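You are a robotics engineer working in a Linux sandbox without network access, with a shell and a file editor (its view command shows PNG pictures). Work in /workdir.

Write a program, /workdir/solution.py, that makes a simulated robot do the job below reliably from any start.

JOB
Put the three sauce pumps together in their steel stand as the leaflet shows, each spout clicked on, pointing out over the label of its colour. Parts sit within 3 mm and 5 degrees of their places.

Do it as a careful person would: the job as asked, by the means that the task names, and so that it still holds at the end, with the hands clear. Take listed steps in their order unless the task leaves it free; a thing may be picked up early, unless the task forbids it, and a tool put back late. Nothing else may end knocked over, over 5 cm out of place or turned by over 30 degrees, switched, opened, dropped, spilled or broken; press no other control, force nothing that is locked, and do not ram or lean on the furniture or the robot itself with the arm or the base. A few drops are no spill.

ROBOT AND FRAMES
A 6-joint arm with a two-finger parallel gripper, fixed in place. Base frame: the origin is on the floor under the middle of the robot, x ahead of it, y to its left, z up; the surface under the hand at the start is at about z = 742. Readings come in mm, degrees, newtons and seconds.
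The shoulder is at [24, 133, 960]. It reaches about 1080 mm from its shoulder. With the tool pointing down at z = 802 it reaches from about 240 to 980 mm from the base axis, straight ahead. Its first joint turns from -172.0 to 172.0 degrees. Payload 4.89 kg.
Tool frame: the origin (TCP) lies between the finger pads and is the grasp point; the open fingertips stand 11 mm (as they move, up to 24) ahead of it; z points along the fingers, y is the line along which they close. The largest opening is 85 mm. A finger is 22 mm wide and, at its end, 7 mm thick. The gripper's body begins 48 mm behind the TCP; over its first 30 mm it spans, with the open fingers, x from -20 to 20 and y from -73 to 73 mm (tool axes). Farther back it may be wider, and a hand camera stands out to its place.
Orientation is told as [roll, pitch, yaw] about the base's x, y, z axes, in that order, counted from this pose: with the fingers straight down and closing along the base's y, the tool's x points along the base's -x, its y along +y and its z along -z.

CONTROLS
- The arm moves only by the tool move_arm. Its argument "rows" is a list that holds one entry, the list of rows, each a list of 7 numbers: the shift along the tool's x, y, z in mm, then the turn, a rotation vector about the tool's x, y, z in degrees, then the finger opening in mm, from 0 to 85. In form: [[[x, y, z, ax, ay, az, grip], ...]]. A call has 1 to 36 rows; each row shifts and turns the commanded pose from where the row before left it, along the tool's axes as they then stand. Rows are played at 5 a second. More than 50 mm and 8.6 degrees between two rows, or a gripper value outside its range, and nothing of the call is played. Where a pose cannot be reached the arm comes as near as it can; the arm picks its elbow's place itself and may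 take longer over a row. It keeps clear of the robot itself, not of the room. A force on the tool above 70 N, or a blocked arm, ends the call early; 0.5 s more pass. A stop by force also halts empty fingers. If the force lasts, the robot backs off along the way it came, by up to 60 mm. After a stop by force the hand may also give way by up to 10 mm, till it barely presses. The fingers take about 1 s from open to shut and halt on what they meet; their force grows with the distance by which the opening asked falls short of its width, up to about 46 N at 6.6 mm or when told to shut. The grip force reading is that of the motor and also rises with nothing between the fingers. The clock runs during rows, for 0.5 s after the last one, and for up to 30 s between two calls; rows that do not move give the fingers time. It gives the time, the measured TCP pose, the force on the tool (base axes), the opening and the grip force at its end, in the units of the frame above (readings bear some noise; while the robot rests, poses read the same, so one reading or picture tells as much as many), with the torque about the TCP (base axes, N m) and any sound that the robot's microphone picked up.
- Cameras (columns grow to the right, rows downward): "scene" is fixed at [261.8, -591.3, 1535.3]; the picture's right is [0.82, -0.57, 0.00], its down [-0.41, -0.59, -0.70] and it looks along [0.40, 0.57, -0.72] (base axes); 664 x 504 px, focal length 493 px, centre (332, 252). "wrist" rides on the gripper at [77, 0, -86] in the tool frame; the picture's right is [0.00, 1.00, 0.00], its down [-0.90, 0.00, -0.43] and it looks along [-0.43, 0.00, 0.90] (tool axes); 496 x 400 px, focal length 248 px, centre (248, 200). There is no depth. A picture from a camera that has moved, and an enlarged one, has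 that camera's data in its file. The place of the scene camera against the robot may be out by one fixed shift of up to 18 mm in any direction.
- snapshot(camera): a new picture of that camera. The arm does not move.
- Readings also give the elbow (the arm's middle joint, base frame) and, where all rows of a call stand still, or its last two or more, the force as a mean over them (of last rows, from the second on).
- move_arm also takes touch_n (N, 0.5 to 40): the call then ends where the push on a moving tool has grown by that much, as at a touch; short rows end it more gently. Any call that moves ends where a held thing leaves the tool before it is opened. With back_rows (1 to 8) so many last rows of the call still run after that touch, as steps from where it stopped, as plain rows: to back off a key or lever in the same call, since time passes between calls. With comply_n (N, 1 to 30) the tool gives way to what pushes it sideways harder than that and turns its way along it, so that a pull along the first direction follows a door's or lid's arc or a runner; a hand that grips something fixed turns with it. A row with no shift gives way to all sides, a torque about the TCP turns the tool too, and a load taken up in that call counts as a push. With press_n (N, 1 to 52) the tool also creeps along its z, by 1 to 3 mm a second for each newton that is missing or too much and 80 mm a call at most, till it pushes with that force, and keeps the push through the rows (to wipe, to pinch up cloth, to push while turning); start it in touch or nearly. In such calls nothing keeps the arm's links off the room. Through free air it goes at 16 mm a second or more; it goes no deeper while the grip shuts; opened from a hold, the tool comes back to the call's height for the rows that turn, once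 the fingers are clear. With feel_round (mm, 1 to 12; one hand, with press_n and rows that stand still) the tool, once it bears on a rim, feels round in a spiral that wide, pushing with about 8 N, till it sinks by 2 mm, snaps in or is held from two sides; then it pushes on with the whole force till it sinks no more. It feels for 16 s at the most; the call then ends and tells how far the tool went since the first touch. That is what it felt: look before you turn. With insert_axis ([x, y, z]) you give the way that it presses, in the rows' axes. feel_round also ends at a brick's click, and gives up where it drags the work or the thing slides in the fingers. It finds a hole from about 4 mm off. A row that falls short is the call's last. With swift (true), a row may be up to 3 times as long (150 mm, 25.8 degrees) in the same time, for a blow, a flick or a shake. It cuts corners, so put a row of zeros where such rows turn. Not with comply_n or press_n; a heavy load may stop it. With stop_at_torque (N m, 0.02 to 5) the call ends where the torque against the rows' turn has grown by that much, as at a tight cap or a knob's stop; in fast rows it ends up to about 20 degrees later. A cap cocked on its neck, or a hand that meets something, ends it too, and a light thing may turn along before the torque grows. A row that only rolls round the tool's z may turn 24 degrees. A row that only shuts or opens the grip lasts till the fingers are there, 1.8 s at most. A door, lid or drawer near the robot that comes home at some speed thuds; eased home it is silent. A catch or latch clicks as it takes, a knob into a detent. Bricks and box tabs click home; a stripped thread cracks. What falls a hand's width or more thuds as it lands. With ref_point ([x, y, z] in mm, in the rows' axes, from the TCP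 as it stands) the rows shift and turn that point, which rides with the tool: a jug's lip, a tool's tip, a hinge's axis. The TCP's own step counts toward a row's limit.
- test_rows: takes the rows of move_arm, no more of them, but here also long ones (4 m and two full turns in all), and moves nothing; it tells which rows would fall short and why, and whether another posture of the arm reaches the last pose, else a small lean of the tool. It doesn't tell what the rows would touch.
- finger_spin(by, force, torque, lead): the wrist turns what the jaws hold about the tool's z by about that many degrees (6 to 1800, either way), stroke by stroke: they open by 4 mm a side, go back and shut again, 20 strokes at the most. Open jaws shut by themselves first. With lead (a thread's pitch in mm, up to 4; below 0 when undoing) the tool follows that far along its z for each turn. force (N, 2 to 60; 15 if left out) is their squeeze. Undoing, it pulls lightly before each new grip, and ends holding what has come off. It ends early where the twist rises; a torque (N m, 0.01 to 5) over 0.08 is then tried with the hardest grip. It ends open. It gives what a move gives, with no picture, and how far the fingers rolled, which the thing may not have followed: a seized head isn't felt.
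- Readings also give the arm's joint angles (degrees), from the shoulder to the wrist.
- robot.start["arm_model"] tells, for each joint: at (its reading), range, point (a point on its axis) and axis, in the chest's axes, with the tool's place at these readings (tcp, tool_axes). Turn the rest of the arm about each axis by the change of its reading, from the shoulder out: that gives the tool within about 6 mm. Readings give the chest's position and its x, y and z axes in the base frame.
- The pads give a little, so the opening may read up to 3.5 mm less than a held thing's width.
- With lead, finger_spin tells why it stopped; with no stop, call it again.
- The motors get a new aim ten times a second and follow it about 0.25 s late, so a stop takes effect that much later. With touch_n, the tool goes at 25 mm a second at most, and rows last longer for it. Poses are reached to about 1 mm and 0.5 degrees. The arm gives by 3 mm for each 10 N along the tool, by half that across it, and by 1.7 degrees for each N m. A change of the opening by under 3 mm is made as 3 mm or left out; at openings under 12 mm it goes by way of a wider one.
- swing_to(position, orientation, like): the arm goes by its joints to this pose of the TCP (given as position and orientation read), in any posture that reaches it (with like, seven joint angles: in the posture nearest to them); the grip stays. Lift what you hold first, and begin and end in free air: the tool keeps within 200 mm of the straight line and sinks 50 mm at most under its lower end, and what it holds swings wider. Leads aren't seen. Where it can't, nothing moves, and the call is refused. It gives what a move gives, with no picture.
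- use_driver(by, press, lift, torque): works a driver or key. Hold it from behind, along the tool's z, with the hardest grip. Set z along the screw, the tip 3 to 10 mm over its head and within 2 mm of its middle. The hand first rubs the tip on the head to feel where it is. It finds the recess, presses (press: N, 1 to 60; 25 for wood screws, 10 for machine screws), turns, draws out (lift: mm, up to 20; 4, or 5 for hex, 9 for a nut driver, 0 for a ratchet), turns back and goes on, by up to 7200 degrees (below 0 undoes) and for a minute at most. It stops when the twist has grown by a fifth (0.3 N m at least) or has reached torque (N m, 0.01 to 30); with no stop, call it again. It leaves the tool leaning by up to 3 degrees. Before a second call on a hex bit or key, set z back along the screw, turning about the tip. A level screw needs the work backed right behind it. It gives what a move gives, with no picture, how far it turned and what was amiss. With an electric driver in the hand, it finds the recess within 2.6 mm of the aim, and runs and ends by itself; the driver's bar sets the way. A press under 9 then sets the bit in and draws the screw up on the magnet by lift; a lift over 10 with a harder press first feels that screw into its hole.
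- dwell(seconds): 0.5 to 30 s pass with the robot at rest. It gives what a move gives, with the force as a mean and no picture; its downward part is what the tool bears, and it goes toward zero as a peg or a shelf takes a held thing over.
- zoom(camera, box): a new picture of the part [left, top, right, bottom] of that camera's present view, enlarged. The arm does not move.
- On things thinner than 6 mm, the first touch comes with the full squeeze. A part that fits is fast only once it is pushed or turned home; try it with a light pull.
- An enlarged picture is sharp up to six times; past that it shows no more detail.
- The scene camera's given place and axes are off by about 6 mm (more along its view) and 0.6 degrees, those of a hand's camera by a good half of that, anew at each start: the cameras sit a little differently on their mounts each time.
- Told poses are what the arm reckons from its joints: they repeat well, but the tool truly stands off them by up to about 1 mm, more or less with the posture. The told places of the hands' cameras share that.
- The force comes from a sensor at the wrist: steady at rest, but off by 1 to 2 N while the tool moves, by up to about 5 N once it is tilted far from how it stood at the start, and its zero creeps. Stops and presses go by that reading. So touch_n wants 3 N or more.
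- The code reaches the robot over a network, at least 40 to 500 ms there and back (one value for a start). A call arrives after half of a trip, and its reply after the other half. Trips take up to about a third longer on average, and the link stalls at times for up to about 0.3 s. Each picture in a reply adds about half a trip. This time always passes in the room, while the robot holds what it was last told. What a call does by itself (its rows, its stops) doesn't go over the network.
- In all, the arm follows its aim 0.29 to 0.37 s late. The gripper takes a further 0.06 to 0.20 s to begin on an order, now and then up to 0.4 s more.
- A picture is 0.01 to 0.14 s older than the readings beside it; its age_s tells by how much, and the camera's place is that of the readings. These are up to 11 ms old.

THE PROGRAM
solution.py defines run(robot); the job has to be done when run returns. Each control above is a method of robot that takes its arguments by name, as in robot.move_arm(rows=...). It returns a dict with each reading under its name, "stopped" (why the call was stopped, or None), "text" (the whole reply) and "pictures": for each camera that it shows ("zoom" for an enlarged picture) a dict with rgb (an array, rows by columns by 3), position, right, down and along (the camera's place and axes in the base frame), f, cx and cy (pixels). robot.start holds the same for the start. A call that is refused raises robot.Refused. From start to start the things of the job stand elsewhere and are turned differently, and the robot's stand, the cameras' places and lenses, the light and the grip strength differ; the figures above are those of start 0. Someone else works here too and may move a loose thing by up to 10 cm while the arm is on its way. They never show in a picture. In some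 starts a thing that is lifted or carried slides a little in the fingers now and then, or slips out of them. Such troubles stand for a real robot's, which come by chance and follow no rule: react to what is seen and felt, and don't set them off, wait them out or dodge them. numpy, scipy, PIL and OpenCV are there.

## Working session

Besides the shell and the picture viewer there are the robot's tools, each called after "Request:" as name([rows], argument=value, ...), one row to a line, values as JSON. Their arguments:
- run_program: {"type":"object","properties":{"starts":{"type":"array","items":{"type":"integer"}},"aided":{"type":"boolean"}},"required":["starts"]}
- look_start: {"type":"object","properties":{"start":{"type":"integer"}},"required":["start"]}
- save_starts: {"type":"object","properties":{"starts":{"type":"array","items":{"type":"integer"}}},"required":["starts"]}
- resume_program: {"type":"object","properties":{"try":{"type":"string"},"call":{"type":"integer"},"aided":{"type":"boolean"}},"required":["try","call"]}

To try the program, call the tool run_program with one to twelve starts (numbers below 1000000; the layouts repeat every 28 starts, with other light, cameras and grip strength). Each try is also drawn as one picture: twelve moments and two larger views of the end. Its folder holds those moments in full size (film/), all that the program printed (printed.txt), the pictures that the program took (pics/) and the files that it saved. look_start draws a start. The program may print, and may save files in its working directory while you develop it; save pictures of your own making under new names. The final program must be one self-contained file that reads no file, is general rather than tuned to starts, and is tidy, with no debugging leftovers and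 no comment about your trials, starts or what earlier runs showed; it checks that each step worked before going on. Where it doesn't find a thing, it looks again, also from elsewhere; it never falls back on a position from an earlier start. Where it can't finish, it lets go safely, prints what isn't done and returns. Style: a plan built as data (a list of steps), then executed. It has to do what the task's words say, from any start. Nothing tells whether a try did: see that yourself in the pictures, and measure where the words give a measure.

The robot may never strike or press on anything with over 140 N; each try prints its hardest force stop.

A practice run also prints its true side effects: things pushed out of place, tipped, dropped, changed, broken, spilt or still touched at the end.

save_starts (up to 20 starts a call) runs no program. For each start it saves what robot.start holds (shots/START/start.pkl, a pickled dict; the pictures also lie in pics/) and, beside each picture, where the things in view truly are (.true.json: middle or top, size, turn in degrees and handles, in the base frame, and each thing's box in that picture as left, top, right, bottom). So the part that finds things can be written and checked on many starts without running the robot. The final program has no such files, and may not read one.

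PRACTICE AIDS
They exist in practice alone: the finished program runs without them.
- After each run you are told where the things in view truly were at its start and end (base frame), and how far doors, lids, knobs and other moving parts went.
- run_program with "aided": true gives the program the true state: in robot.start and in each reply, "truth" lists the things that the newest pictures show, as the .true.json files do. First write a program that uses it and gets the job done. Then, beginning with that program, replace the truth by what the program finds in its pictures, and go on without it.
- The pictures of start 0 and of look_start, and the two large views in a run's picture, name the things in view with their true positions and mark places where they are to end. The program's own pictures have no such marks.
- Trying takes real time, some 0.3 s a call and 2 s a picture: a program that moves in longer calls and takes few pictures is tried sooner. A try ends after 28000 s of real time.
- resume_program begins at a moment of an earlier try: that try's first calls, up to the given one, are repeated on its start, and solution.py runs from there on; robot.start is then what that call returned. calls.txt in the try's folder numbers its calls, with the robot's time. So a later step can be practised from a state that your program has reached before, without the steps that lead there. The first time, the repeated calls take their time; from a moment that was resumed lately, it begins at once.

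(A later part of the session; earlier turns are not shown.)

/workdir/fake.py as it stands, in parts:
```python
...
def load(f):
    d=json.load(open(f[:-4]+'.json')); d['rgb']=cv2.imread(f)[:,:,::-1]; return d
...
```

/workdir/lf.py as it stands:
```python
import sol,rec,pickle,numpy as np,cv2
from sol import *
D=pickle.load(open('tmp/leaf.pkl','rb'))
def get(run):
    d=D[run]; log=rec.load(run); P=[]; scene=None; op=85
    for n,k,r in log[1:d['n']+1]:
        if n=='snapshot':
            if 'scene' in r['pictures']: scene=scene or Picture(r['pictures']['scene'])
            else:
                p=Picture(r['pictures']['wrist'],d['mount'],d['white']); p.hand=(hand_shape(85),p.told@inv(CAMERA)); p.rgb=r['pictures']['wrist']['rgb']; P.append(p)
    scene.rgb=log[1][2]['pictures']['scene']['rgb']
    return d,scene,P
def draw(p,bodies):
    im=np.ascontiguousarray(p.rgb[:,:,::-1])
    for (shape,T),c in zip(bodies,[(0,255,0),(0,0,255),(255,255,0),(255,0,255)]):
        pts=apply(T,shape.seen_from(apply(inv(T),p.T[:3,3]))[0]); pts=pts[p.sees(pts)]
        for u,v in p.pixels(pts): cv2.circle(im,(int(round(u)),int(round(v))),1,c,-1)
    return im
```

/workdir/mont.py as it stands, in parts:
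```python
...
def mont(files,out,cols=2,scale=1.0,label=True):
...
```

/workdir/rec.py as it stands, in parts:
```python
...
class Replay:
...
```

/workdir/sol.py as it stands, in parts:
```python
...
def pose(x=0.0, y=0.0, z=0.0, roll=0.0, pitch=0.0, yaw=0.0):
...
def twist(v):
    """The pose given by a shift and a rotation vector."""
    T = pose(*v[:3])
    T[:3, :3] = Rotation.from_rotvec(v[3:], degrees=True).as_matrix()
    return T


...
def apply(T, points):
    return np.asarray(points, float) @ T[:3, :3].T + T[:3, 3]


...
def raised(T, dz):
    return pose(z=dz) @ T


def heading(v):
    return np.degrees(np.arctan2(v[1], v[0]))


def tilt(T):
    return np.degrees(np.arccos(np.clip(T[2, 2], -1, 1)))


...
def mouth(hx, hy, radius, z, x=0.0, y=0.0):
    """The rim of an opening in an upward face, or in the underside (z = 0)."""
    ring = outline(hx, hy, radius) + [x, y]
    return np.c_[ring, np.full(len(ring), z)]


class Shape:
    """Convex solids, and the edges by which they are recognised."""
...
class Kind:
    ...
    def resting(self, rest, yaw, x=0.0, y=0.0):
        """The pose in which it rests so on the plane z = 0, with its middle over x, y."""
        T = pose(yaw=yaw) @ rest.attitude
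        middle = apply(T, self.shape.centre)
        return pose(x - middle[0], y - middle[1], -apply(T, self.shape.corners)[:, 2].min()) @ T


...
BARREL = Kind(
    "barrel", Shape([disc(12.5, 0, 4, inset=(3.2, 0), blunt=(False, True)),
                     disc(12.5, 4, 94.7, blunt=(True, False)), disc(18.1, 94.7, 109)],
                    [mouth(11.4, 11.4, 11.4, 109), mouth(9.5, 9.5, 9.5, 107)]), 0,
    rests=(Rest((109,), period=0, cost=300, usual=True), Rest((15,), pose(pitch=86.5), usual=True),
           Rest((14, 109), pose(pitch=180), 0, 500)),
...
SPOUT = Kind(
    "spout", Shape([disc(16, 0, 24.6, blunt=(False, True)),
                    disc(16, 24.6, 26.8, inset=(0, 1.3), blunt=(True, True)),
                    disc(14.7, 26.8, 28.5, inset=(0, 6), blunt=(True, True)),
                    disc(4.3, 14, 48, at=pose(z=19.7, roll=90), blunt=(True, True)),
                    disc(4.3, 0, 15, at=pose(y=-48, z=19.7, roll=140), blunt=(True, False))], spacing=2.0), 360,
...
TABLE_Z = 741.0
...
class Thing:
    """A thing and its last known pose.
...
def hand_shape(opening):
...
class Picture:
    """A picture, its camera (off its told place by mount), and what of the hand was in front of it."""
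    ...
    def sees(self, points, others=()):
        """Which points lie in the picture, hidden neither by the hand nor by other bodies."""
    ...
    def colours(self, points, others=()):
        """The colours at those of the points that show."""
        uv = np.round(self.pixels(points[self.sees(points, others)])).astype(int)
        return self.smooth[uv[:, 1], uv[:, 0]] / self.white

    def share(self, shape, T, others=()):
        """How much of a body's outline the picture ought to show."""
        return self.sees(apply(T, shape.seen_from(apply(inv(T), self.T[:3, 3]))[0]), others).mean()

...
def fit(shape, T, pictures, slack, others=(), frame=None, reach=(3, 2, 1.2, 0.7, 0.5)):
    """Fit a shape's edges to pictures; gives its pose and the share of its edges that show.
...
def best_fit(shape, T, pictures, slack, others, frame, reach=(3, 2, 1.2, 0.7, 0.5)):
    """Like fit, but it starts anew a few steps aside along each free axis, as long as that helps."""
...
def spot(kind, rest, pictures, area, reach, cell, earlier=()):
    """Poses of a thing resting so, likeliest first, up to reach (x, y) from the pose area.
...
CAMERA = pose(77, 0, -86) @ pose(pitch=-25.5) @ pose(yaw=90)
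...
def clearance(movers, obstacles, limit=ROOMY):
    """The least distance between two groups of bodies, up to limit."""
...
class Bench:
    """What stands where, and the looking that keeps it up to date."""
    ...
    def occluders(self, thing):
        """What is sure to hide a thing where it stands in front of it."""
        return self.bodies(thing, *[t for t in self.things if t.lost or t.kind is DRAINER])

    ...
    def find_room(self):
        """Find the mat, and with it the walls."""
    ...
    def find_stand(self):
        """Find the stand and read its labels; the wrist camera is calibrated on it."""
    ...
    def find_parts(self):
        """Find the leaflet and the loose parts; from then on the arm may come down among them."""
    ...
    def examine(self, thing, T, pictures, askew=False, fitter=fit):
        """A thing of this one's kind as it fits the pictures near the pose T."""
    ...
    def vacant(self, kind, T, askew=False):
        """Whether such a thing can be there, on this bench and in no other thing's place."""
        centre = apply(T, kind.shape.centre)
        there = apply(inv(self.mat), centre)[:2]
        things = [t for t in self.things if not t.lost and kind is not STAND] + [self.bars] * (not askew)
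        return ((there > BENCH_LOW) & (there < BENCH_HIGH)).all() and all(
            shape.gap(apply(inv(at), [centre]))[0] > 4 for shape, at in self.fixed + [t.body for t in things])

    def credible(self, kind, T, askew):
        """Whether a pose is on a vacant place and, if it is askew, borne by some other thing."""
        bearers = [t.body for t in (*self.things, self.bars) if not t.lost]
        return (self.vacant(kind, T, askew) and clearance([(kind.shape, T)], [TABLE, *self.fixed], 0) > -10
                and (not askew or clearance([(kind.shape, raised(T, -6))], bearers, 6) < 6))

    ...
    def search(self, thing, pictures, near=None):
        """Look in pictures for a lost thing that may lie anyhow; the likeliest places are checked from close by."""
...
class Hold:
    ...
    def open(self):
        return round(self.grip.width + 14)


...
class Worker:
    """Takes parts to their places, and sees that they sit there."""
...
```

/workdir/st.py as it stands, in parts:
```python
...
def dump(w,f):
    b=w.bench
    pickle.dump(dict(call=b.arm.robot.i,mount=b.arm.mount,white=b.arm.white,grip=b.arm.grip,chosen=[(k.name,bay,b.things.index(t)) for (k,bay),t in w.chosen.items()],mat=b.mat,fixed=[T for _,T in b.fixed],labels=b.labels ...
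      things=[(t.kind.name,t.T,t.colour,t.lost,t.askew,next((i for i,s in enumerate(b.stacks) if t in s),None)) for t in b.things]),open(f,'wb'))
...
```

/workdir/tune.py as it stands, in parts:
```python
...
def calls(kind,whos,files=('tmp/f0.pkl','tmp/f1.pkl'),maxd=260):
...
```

```bash
cd /workdir; ls runs | grep -E "start(21|105|49|77)$"; cat > t40.py <<'E'
import sys,sol,rec,pickle,numpy as np,io,contextlib
from sol import *
from lf import draw
run=sys.argv[1]; x,y,yaw=map(float,sys.argv[2:5])
r=rec.Replay(run); w=Worker(r); b=w.bench
b.find_room(); b.find_stand(); b.find_parts()
print('mat',np.round(b.mat[:3,3]),heading(b.mat[:,0]),r.i)
th=[t for t in b.loose if t.kind is BARREL][-1]
P=[]
for n,k,rp in r.log[1:r.i+1]:
    if n=='snapshot' and 'wrist' in rp['pictures']:
        p=Picture(rp['pictures']['wrist'],w.arm.mount,w.arm.white); p.hand=(hand_shape(85),p.told@inv(CAMERA)); p.rgb=rp['pictures']['wrist']['rgb']; P.append(p)
for a in range(0,360,90):
    T=raised(BARREL.resting(BARREL.rests[1],yaw+a,x,y),TABLE_Z)
    new=b.examine(th,T,b.overview,fitter=best_fit)
    print(a,np.round(new.centre),round(new.score,2),b.vacant(BARREL,new.T),b.credible(BARREL,new.T,False),[round(clearance([new.body],[f])) for f in b.fixed+[b.bars.body]],np.round(apply(inv(b.mat),new.centre)),[round(p.share(*new.body,b.occluders(th)),1) for p in b.overview])
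ims=[draw(p,[b.fixed[1],b.bars.body]) for p in P if p.sees(np.array([[x,y,756.]]))[0]]
print(len(ims)); ims=(ims+[ims[0]*0]*6)[:6]
cv2.imwrite('tmp/a.png',np.vstack([np.hstack(ims[:3]),np.hstack(ims[3:])]))
E
python t40.py runs/049_start133 940 -417 -101 | cut -c1-200
```

```text
020_start21
038_start105
   stand 0.4 0.78 4 [-0.5  6.4  2.2  0.1  0.   0.1]
   leaflet [ 1.762e+02 -5.500e+01  0.000e+00 -0.000e+00  0.000e+00 -1.000e-01]
   parts [('stand', 0.4), ('drainer', 0.66), ('pot', 0.61), ('pot', 0.61), ('pot', 0.59), ('lid', 0.69), ('lid', 0.64), ('lid', 0.57), ('barrel', 0.6), ('barrel', 0.55), ('barrel', 0.0), ('plunger', 0
   parts [('stand', 0.4), ('drainer', 0.66), ('pot', 0.61), ('pot', 0.61), ('pot', 0.59), ('lid', 0.69), ('lid', 0.64), ('lid', 0.57), ('barrel', 0.6), ('barrel', 0.55), ('barrel', 0.0), ('plunger', 0
   parts [('stand', 0.4), ('drainer', 0.66), ('pot', 0.61), ('pot', 0.61), ('pot', 0.59), ('lid', 0.69), ('lid', 0.64), ('lid', 0.57), ('barrel', 0.6), ('barrel', 0.55), ('barrel', 0.0), ('plunger', 0
mat [720.   0. 741.] -0.27222627454624987 57
0 [ 939. -417.  757.] 0.01 True True [20, 20, 20] [ 221. -416.   16.] [np.float64(0.0), np.float64(0.0), np.float64(0.0), np.float64(0.0), np.float64(0.0), np.float64(0.0), np.float64(0.0), np.float64
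90 [ 937. -418.  757.] 0.55 True True [20, 20, 14] [ 219. -417.   16.] [np.float64(0.0), np.float64(0.0), np.float64(0.0), np.float64(0.0), np.float64(0.0), np.float64(0.0), np.float64(0.3), np.float6
180 [ 942. -417.  757.] 0.03 True True [20, 20, 20] [ 224. -416.   16.] [np.float64(0.0), np.float64(0.0), np.float64(0.0), np.float64(0.0), np.float64(0.0), np.float64(0.0), np.float64(0.0), np.float
270 [ 933. -417.  757.] 0.3 True True [20, 20, 8] [ 215. -416.   16.] [np.float64(0.0), np.float64(0.0), np.float64(0.0), np.float64(0.0), np.float64(0.0), np.float64(0.0), np.float64(0.4), np.float64
3
```

View /workdir/tmp/a.png

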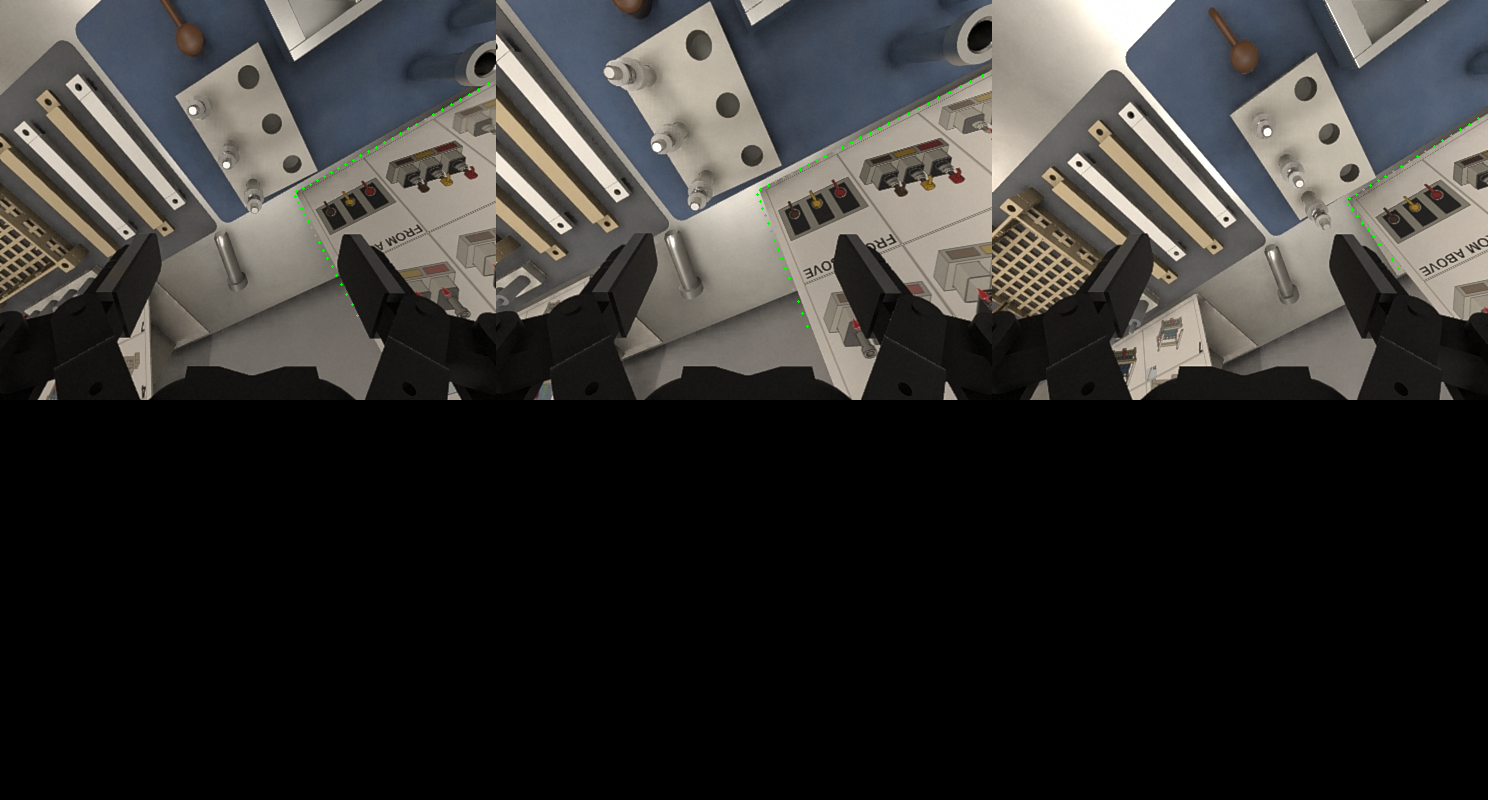

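```bash
cd /workdir; cat > t41.py <<'E'
import sys,sol,rec,pickle,numpy as np,io,contextlib
from sol import *
run=sys.argv[1]; x,y=map(float,sys.argv[2:4])
r=rec.Replay(run); w=Worker(r); b=w.bench
sw=[]; old=b.sweep
def sweep():
    sw.append(old()); return sw[-1]
b.sweep=sweep
with contextlib.redirect_stdout(io.StringIO()): b.find_room(); b.find_stand(); b.find_parts()
th=[t for t in b.loose if t.kind is BARREL][-1]
area,size=b.area(None,0)
for P in sw:
    print(len(P),[int(p.sees(np.array([[x,y,756.]]))[0]) for p in P],[int(p.sees(np.array([[x,y,756.]]),b.fixed)[0]) for p in P])
    n=0
    for i,T in enumerate(itertools.islice(spot(BARREL,BARREL.rests[1],P,area,size,2.0),400)):
        c=apply(T,BARREL.shape.centre); ok=b.credible(BARREL,T,False); n+=ok
        if np.hypot(c[0]-x,c[1]-y)<20: print('  rank',i,'credible rank',n,np.round(c),round(heading(T[:,2]))); break
        elif ok and n<12: print('     ',i,np.round(apply(inv(b.mat),c)),round(heading(T[:,2])))
E
python t41.py runs/049_start133 940 -417 | cut -c1-200
```

```text
12 [0, 0, 0, 0, 0, 0, 0, 1, 0, 0, 0, 0] [0, 0, 0, 0, 0, 0, 0, 1, 0, 0, 0, 0]
      33 [ -64. -400.   16.] -178
      40 [ -12. -400.   16.] 178
      42 [ -52. -400.   16.] -178
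      43 [   0. -400.   16.] 178
      45 [ -30. -400.   16.] 178
      46 [  12. -400.   16.] 178
      47 [ -78. -400.   16.] -178
      56 [ -40. -398.   16.] 178
      61 [  24. -400.   16.] 178
      66 [ -90. -400.   16.] -178
  rank 72 credible rank 11 [ 934. -417.  757.] -18
8 [0, 0, 0, 0, 0, 0, 0, 1] [0, 0, 0, 0, 0, 0, 0, 1]
      6 [  -0. -402.   16.] 0
      8 [ -12. -402.   16.] 0
      9 [ -24. -402.   16.] 0
      10 [ -36. -402.   16.] 0
      11 [  12. -402.   16.] 0
      14 [ -48. -402.   16.] 0
      18 [  30. -402.   16.] 0
  rank 19 credible rank 8 [ 934. -405.  757.] -22
8 [0, 0, 0, 0, 0, 0, 0, 1] [0, 0, 0, 0, 0, 0, 0, 1]
      20 [  -2. -402.   16.] 0
      21 [ -32. -402.   16.] 0
      22 [ -20. -402.   16.] 0
      23 [  10. -402.   16.] 0
      25 [ -44. -402.   16.] 0
      26 [ -62. -402.   16.] 0
      27 [  22. -402.   16.] 0
      29 [  32. -400.   16.] -178
      30 [ -74. -402.   16.] 0
      32 [  44. -400.   16.] -178
      36 [ -84. -400.   16.] 178
  rank 43 credible rank 14 [ 932. -417.  757.] -18
```

```bash
cd /workdir; n=$(grep -n "yellow spout" runs/049_start147/out.txt | sed -n 2p | cut -d: -f1); tail -n +$((n+76)) runs/049_start147/out.txt | sed 's/array//g' | cut -c1-200 | head -70; grep -c . runs/049_start147/calls.txt
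```

```text
   hand 0.68 [-0.5 -0.1  0.4 -0.7 -0.2 -0.5]
   support stand 0.0 [ 0.  0. -0.];   support plunger 0.21 [ 0.6 -0.9  0. ]; off 0.8
   lower 12.9 [ 0.9 -1.7  1.1] [ 0.5 -0.1]
SHORT spout 12.9
SLID yellow spout 0.73 [-0.3 -0.5 -0.8  0.2  3.1 -0.3]
   support stand 0.0 [ 0.  0. -0.];   support plunger 0.17 [ 0.2  0.6 -0. ];Trouble (fit the spout of pump 2): the plunger that is to bear the yellow spout has moved.
SEARCH stand [630.  41. 766.] 0.8 (([631.,  41., 766.]), 0, 0.8, False)
SEARCH plunger [608.  40. 867.] 0.61 (([608.,  40., 867.]), 1, 0.54, False)
SEARCH plunger [605. 215. 753.] 0.21 (([568., 187., 753.]), 86, 0.2, False)
SEARCH plunger [625. 184. 801.] 0.24 (([623., 179., 804.]), 89, 0.25, True)
   sits plunger 0.57 [ 0.6 -1.2  1.2] [-0.1  0.1 -0. ]
SEARCH yellow spout [577. 340. 752.] 0.64 (([577., 340., 753.]), 91, 0.58, False)
   look yellow spout 0.6 [-0.  -0.1  0.3  0.8  0.   0. ]
   yellow spout [577. 340. 753.] lean 48
   round 0.55 [-0.   0.1  0.2 -0.4  0.2  0.1]   grip 31.9 [-0.1 -0.4  0.1 -0.2  0.1 -0.1] [ 0.9 -0.2  0.6]
SLID yellow spout 0.66 [-0.1 -0.5 -1.   0.7  3.2  0.5]
   support stand 0.0 [-0. -0. -0.];   support plunger 0.11 [1.4 0.1 0. ];Trouble (fit the spout of pump 2): the plunger that is to bear the yellow spout has moved.
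SEARCH stand [630.  41. 766.] 0.82 (([630.,  41., 766.]), 0, 0.79, False)
SEARCH plunger [608.  40. 868.] 0.61 (([614.,  80., 799.]), 85, 0.4, True)
SEARCH plunger [700. 171. 781.] 0.3 (([701., 168., 763.]), 95, 0.32, True)
SEARCH plunger [606. 208. 753.] 0.21 (([616., 169., 804.]), 80, 0.25, True)
Trouble (fit the spout of pump 2): the plunger can't be got at.
Not done: fit the spout of pump 2; look over pump 1; look over pump 2; look over pump 3.
565
```

```bash
cd /workdir; cat > t42.py <<'E'
import sys,rec,cv2,numpy as np
log=rec.load(sys.argv[1]); a=int(sys.argv[2])
for i,(n,k,r) in enumerate(log):
    if i>=a and r.get('pictures') and n in('zoom',): print(i,n,np.round(r['position']),np.round(r['orientation']),r['opening'],[v['file'].split('/')[-1] for v in r['pictures'].values()])
E
python t42.py runs/049_start147 250; cat mont.py
```

```text
import sys, cv2, numpy as np, os
def mont(files,out,cols=2,scale=1.0,label=True):
    ims=[cv2.imread(f) if isinstance(f,str) else f for f in files]
    if scale!=1: ims=[cv2.resize(i,None,fx=scale,fy=scale,interpolation=cv2.INTER_CUBIC if scale>1 else cv2.INTER_AREA) for i in ims]
    h=max(i.shape[0] for i in ims); w=max(i.shape[1] for i in ims)
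    rows=(len(ims)+cols-1)//cols
    M=np.zeros((rows*h,cols*w,3),np.uint8)
    for k,i in enumerate(ims):
        if i.ndim==2: i=cv2.cvtColor(i,cv2.COLOR_GRAY2BGR)
        i=i.copy()
        if label and isinstance(files[k],str): cv2.putText(i,os.path.basename(files[k])[:-4],(4,14),0,0.45,(0,255,0),1)
        M[k//cols*h:k//cols*h+i.shape[0],k%cols*w:k%cols*w+i.shape[1]]=i
    cv2.imwrite(out,M)
if __name__=='__main__':
    mont(sys.argv[4:],sys.argv[1],int(sys.argv[2]),float(sys.argv[3]))Traceback (most recent call last):
  File "/workdir/t42.py", line 4, in <module>
    if i>=a and r.get('pictures') and n in('zoom',): print(i,n,np.round(r['position']),np.round(r['orientation']),r['opening'],[v['file'].split('/')[-1] for v in r['pictures'].values()])
                                                                        ~^^^^^^^^^^^^
KeyError: 'position'
```

```bash
cd /workdir; cat > t42.py <<'E'
import sys,rec,cv2,numpy as np
log=rec.load(sys.argv[1]); a=int(sys.argv[2])
for i,(n,k,r) in enumerate(log):
    if 'position' in r: last=r
    if i>=a and r.get('pictures') and n in('zoom',): print(i,n,np.round(last['position']),np.round(last['orientation']),last['opening'],[v['file'].split('/')[-1] for v in r['pictures'].values()])
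E
python t42.py runs/049_start147 250
```

```text
264 zoom [609.  41. 970.] [ 0. -0.  3.] 31.6 ['304_zoom.png']
269 zoom [608.  40. 971.] [-0. -1.  3.] 31.6 ['309_zoom.png']
274 zoom [608.  40. 970.] [ 0. -2.  3.] 31.6 ['314_zoom.png']
306 zoom [612.  20. 969.] [  0.  -4. -78.] 46.5 ['349_zoom.png']
327 zoom [610.  40. 970.] [-0. -0.  3.] 31.9 ['371_zoom.png']
332 zoom [607.  40. 971.] [-0. -3.  3.] 31.6 ['377_zoom.png']
337 zoom [607.  40. 972.] [-1. -3.  3.] 31.6 ['382_zoom.png']
365 zoom [610. -45. 973.] [0. 0. 3.] 31.9 ['411_zoom.png']
367 zoom [611. -46. 971.] [-1. -1.  2.] 31.9 ['413_zoom.png']
375 zoom [ 609.  -44. 1006.] [-0. -1.  2.] 45.9 ['422_zoom.png']
382 zoom [ 611.  -45. 1012.] [ -0.   0. -15.] 0.0 ['429_zoom.png']
407 zoom [679. 120. 912.] [  0.  11. -38.] 0.0 ['456_zoom.png']
428 zoom [446. 361. 798.] [  0.  -1. 120.] 31.9 ['479_zoom.png']
441 zoom [428. 347. 795.] [ 17. -44.  18.] 32.5 ['492_zoom.png']
454 zoom [607.  59. 958.] [  0. -45. -88.] 31.9 ['506_zoom.png']
456 zoom [607.  57. 955.] [ -3. -50. -85.] 31.9 ['508_zoom.png']
461 zoom [607.  61. 954.] [ -4. -49. -85.] 31.9 ['513_zoom.png']
524 zoom [608.  61. 958.] [  0. -45. -87.] 31.9 ['579_zoom.png']
```

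```bash
cd /workdir/runs/049_start147/pics; python ../../../mont.py /workdir/tmp/a.png 3 0.9 304_zoom.png 411_zoom.png 492_zoom.png 506_zoom.png 513_zoom.png 579_zoom.png; ls | sed -n 1,400p | awk -F_ '$1>280 && $1<305' | tr '\n' ' '
```

```text
283_wrist.json 283_wrist.png 285_wrist.json 285_wrist.png 287_wrist.json 287_wrist.png 290_wrist.json 290_wrist.png 292_wrist.json 292_wrist.png 294_wrist.json 294_wrist.png 296_wrist.json 296_wrist.png 299_wrist.json 299_wrist.png 304_zoom.json 304_zoom.png 
```

View /workdir/tmp/a.png

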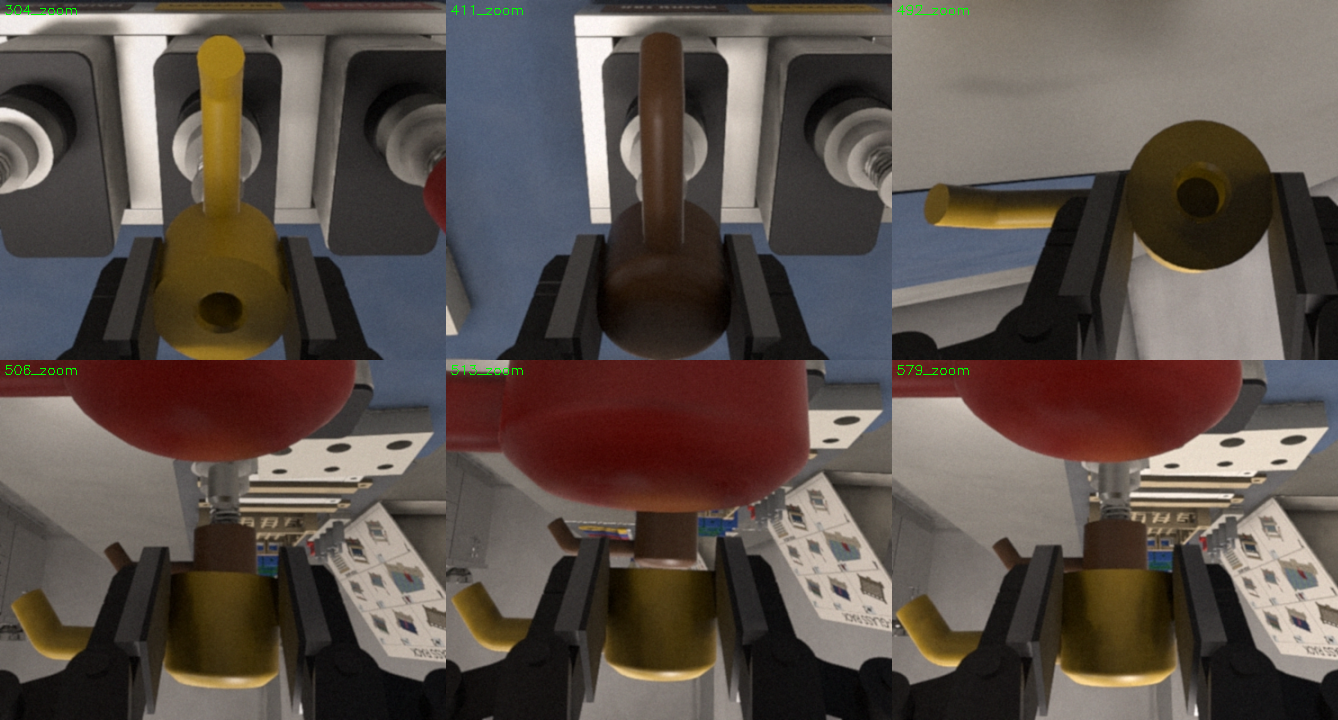

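```bash
cd /workdir; cat > t43.py <<'E'
import sys,sol,rec,pickle,numpy as np,io,contextlib
from sol import *
import sol
run=sys.argv[1]
r=rec.Replay(run); calls=[]
old=Bench.sightings
def sightings(self,thing,pictures,near,reach,hint):
    f=old(self,thing,pictures,near,reach,hint)
    if thing.kind is SPOUT and reach==40: calls.append((thing.name,[(p.told,p.T,p.smooth,p.f,p.middle,p.white,p.noise) for p in pictures],[(t.T,t.score,t.askew) for t in f]))
    return f
Bench.sightings=sightings
out=io.StringIO()
try:
    with contextlib.redirect_stdout(out): sol.run(r)
except rec.End as e: print('END',e)
pickle.dump(calls,open('tmp/sp147.pkl','wb'))
ims=[]
for name,P,F in calls:
    print(name,[(round(tilt(T)),round(s,2),a) for T,s,a in F[:7]])
    c=apply(F[0][0],SPOUT.shape.centre); row=[]
    for told,T,sm,f,m,w,n in P:
        q=(c-T[:3,3])@T[:3,:3]; u,v=m+f*q[:2]/q[2]
        row.append(cv2.resize(cv2.getRectSubPix(np.uint8(sm.clip(0,255)),(110,110),(u,v)),None,fx=2,fy=2)[:,:,::-1])
    ims+=row
from mont import mont
mont(ims,'tmp/a.png',6)
E
python t43.py runs/049_start147
```

```text
Still running in the background as job /tmp/bash_jobs.1000/1fd3e3fd9300 (pid 5595).
```

View /workdir/tmp/a.png

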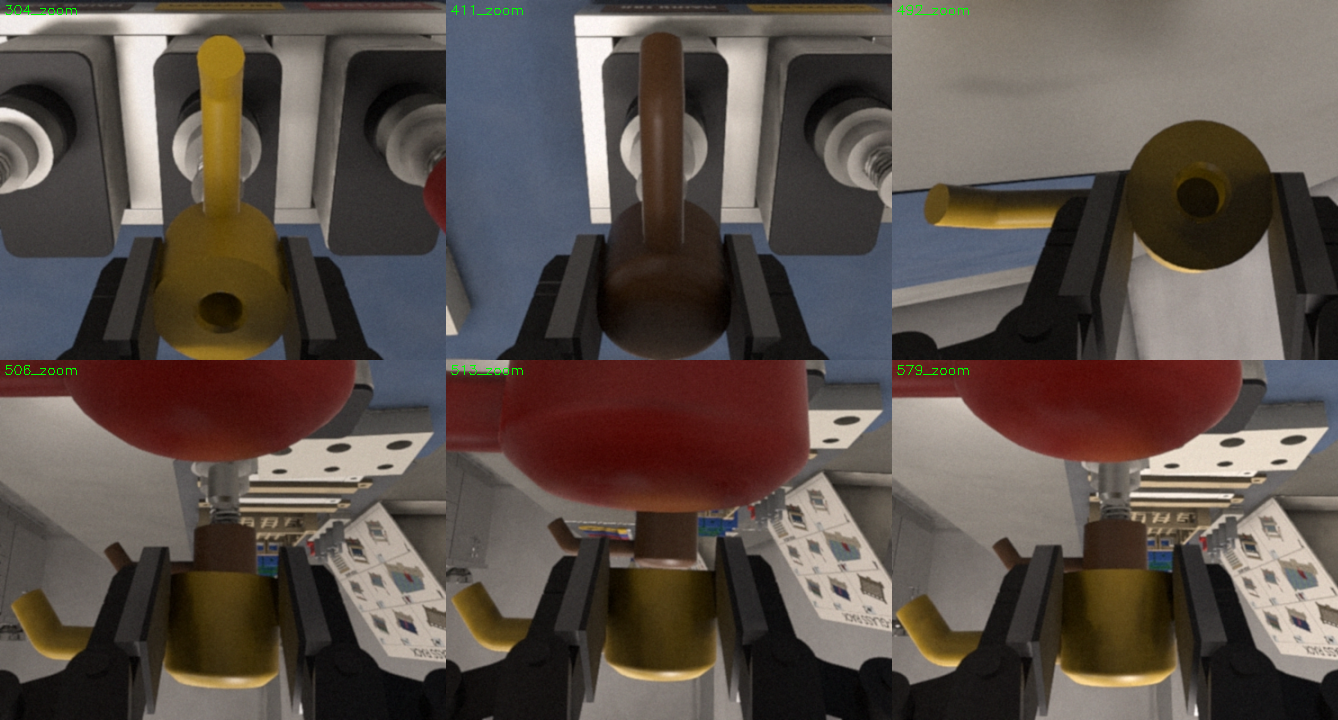

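```bash
cat /tmp/bash_jobs.1000/1fd3e3fd9300/std*; nproc; uptime
```

```text
yellow spout [(1, np.float64(0.63), True), (90, np.float64(0.13), False), (90, np.float64(0.13), False), (90, np.float64(0.12), False), (90, np.float64(0.12), False)]
yellow spout [(2, np.float64(0.56), False), (175, np.float64(0.5), False), (175, np.float64(0.5), False), (1, np.float64(0.41), False), (1, np.float64(0.41), False), (175, np.float64(0.38), False), (175, np.float64(0.38), False)]
yellow spout [(175, np.float64(0.52), False), (175, np.float64(0.52), False), (2, np.float64(0.44), False), (1, np.float64(0.39), False), (1, np.float64(0.39), False), (1, np.float64(0.36), False), (1, np.float64(0.36), False)]
yellow spout [(91, np.float64(0.58), False), (91, np.float64(0.58), False), (91, np.float64(0.56), False), (91, np.float64(0.55), False), (91, np.float64(0.55), False), (0, np.float64(0.29), False), (0, np.float64(0.29), False)]
2
 11:33:24 up 20:19,  0 users,  load average: 0.94, 0.97, 0.67
```

View /workdir/tmp/a.png

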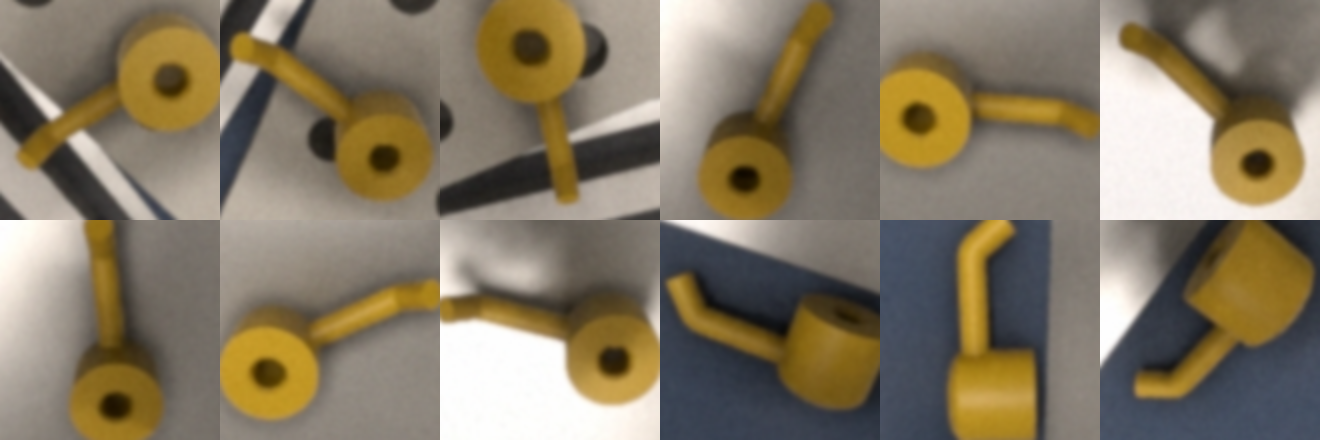

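```bash
cd /workdir; cat > t44.py <<'E'
import sys,sol,rec,pickle,numpy as np
from sol import *
calls=pickle.load(open('tmp/sp147.pkl','rb'))
def pic(told,T,sm,f,m,w,n):
    p=Picture.__new__(Picture); p.told,p.T,p.smooth,p.f,p.middle,p.white,p.noise=told,T,sm,f,m,w,n
    p.size=np.array(sm.shape[1::-1]); p.slopes=[cv2.Sobel(sm,cv2.CV_32F,dx,1-dx,scale=0.125) for dx in (1,0)]; p.hand=(hand_shape(46),told@inv(CAMERA)); return p
for name,P,F in calls[:3]:
    P=[pic(*p) for p in P]
    T=[T for T,s,a in F if tilt(T)<10][0]
    for rad in (0,5,5.5,6.2):
        sh=Shape(SPOUT.shape.solids,[mouth(rad,rad,rad,0)] if rad else [],spacing=2.0)
        o=[]
        for A in [T]+[T@pose(z=h)@pose(pitch=180)@pose(z=-h) for h in (11,14,17)]:
            B,s=best_fit(sh,A,P,[4,4,6,8,8,8],(),pose(*apply(A,sh.centre)),(4,3,2,1.2,.8))
            o+=[round(tilt(B)),round(s,2),round(apply(B,sh.corners)[:,2].min(),1),'|']
        print(rad,*o)
E
python t44.py
```

```text
0 1 0.62 775.5 | 180 0.7 771.6 | 180 0.69 771.8 | 179 0.67 771.9 |
5 1 0.62 775.5 | 180 0.71 771.4 | 180 0.71 771.5 | 179 0.69 771.5 |
5.5 1 0.62 775.5 | 180 0.7 771.4 | 180 0.7 771.6 | 180 0.71 771.4 |
6.2 1 0.62 775.5 | 180 0.65 771.6 | 180 0.64 771.8 | 179 0.63 772.0 |
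0 1 0.59 744.1 | 180 0.69 741.1 | 180 0.69 741.1 | 180 0.69 741.2 |
5 1 0.59 744.1 | 180 0.71 740.8 | 180 0.71 740.8 | 180 0.71 740.9 |
5.5 1 0.59 744.1 | 180 0.69 741.0 | 180 0.69 741.0 | 180 0.69 741.0 |
6.2 1 0.59 744.1 | 180 0.63 741.1 | 180 0.63 741.1 | 180 0.63 741.2 |
0 1 0.57 744.8 | 179 0.51 740.7 | 179 0.52 741.1 | 180 0.51 741.2 |
5 1 0.57 744.8 | 179 0.56 740.6 | 179 0.57 740.8 | 179 0.56 740.9 |
5.5 1 0.57 744.8 | 179 0.55 740.6 | 179 0.55 740.9 | 180 0.55 741.0 |
6.2 1 0.57 744.8 | 179 0.49 741.0 | 180 0.49 741.1 | 180 0.49 741.3 |
```

```bash
cd /workdir; cat > t45.py <<'E'
import sys,sol,rec,pickle,numpy as np,io,contextlib,glob,re
from sol import *
def ratio(T,P,z):
    ring=np.array([[10*np.cos(a),10*np.sin(a),z] for a in np.arange(8)*np.pi/4]); mid=np.array([[x,y,z] for x in(-1.5,1.5) for y in(-1.5,1.5)])
    o=[]
    for p in P:
        a,b=p.colours(apply(T,mid)),p.colours(apply(T,ring))
        if len(a)==4 and len(b)==8: o.append(round(float(np.median(a[:,0])/np.percentile(b[:,0],30)),2))
    return o
if __name__=='__main__':
  exec(open('t44.py').read().split('for name')[0])
  for name,P,F in calls[:3]: print('flipped',ratio([T for T,s,a in F if tilt(T)<10][0],[pic(*p) for p in P],28))
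  th=Thing(SPOUT)
  for run in sorted(glob.glob('runs/049_*')+glob.glob('runs/048_*')):
    log=rec.load(run); txt=open(run+'/out.txt').read()
    m=re.search(r'stand [\d.]+ [\d.]+ \d \[(.*?)\]',txt); mount=twist(np.array(m.group(1).split(),float))
    out=[]
    for col,c in re.findall(r'\n   (\w+) spout \[(.*?)\] lean [0-3]\n',txt):
        c=np.array(c.split(),float); P=[]
        for n,k,r in log:
            if n=='snapshot' and 'wrist' in r['pictures']:
                d=r['pictures']['wrist']
                if np.linalg.norm(np.array(d['position'])-c)<215: P.append(d)
        for d in P[::-1]:
            p=Picture(d,mount); p.hand=(hand_shape(46),p.told@inv(CAMERA))
            T,s=max((fit(SPOUT.shape,raised(SPOUT.resting(SPOUT.rests[0],y,*c[:2]),741),[p],[4,4,.15,.5,.5,6]) for y in range(0,360,15)),key=lambda f:f[1])
            if s>0.55: out+=[col[0],*ratio(T,[p],28)]
    print(run[5:],*out,flush=True)
E
timeout 500 python t45.py
```

```text
flipped [0.41, 0.36, 0.43]
flipped [0.28, 0.42, 0.3]
flipped [0.29, 0.38, 0.34]
048_start126 r 1.08 r 1.05 y 1.06 y 1.06 y 1.05 b 1.09 b 1.12 b 1.16 b
048_start127 r 1.04 r 1.09 r 1.07 y 1.09 y b 1.26 b 1.07
048_start128 r 1.02 r 1.11 r 1.02 y 0.99 y 1.07 y y b 1.12 b 1.14
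048_start129 r 1.02 r 1.1 y 1.06 y 1.07 y 1.02 y b 1.11 b 1.09 b 1.1 b 1.21 b b
048_start130 r 0.99 r 1.15 y 1.11 y 1.09 y y 1.01 y 1.03 y y 1.1 y 1.0 b 1.04 b 0.98
048_start131 r 1.0 r 1.05 y 1.07 y 1.11 y y 1.02 y 1.01 b 0.98 b 0.94 b 1.0 b 1.07 b 1.04 b 1.04 b 1.06
048_start132 r 1.06 r 1.02 r 1.18 r 1.05 r 1.04 r 1.1 r y 1.05 y 1.03 y y y 1.01 y y b 1.06 b 1.25 b 1.26
048_start133
048_start134 r 1.09 r 1.05 y 1.12 y 1.06 b 1.18 b 1.13
048_start135 r 1.02 r 1.05 r 1.08 r y 1.11 y 1.03 b 1.19 b b 1.21 b
048_start136 r 1.11 r 1.05 r 1.08 r y 1.12 y 1.06 b 1.03 b 1.05 b b
048_start137 r 0.99 r 1.1 y 1.08 y 1.04
049_start133
049_start138 r 0.91 r 1.13 y 1.03 y 1.07 y b 1.07 b b b 1.11 b 1.06 b 1.25 b 1.03 b 1.05 b
049_start139 r 0.96 r 1.01 y 1.05 y 0.98 y y 1.02
049_start140 r 1.11 r 1.08 y 1.03 y 1.04 y
049_start141 r 1.01 r 1.12 r 1.1 y 1.15 y 1.01 y 1.02 b 1.02 b 1.14
049_start142 r 1.12 r 1.06 y 1.07 y 0.98 y 1.04 y 1.01 y 1.01 y 1.03 y 1.09 y 0.98 y 1.04 y 1.01 y 1.01 y 1.03 y
049_start143 r 1.03 r 1.0 r 1.05 y 1.12 y 1.08 b 1.21 b 1.14
049_start144 r 1.18 r 1.03 r y 1.11 y 1.04 b 1.05 b 1.05 b 1.27
049_start145 r 1.12 r 1.04 r y 1.14 y 1.08 y y 1.07 y 1.03 b 1.41 b 1.14
049_start146 r 1.15 r 1.11 y 1.03 y 0.99
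049_start147 r 1.06 r 1.09 y 1.01 y 1.04 y y y 1.03 y 0.32 y 0.39 y 0.32 y 0.34 y 0.41 y 0.32 y 0.65 y 0.3 y 0.32 y 0.32 y 0.37 y 0.32 y 0.39 y 0.32 y 0.34 y 0.41 y 0.32 y 0.65 y 0.3 y 0.32 y 0.32
049_start148 r 1.08 r 1.09 y 1.05 y 1.13
```

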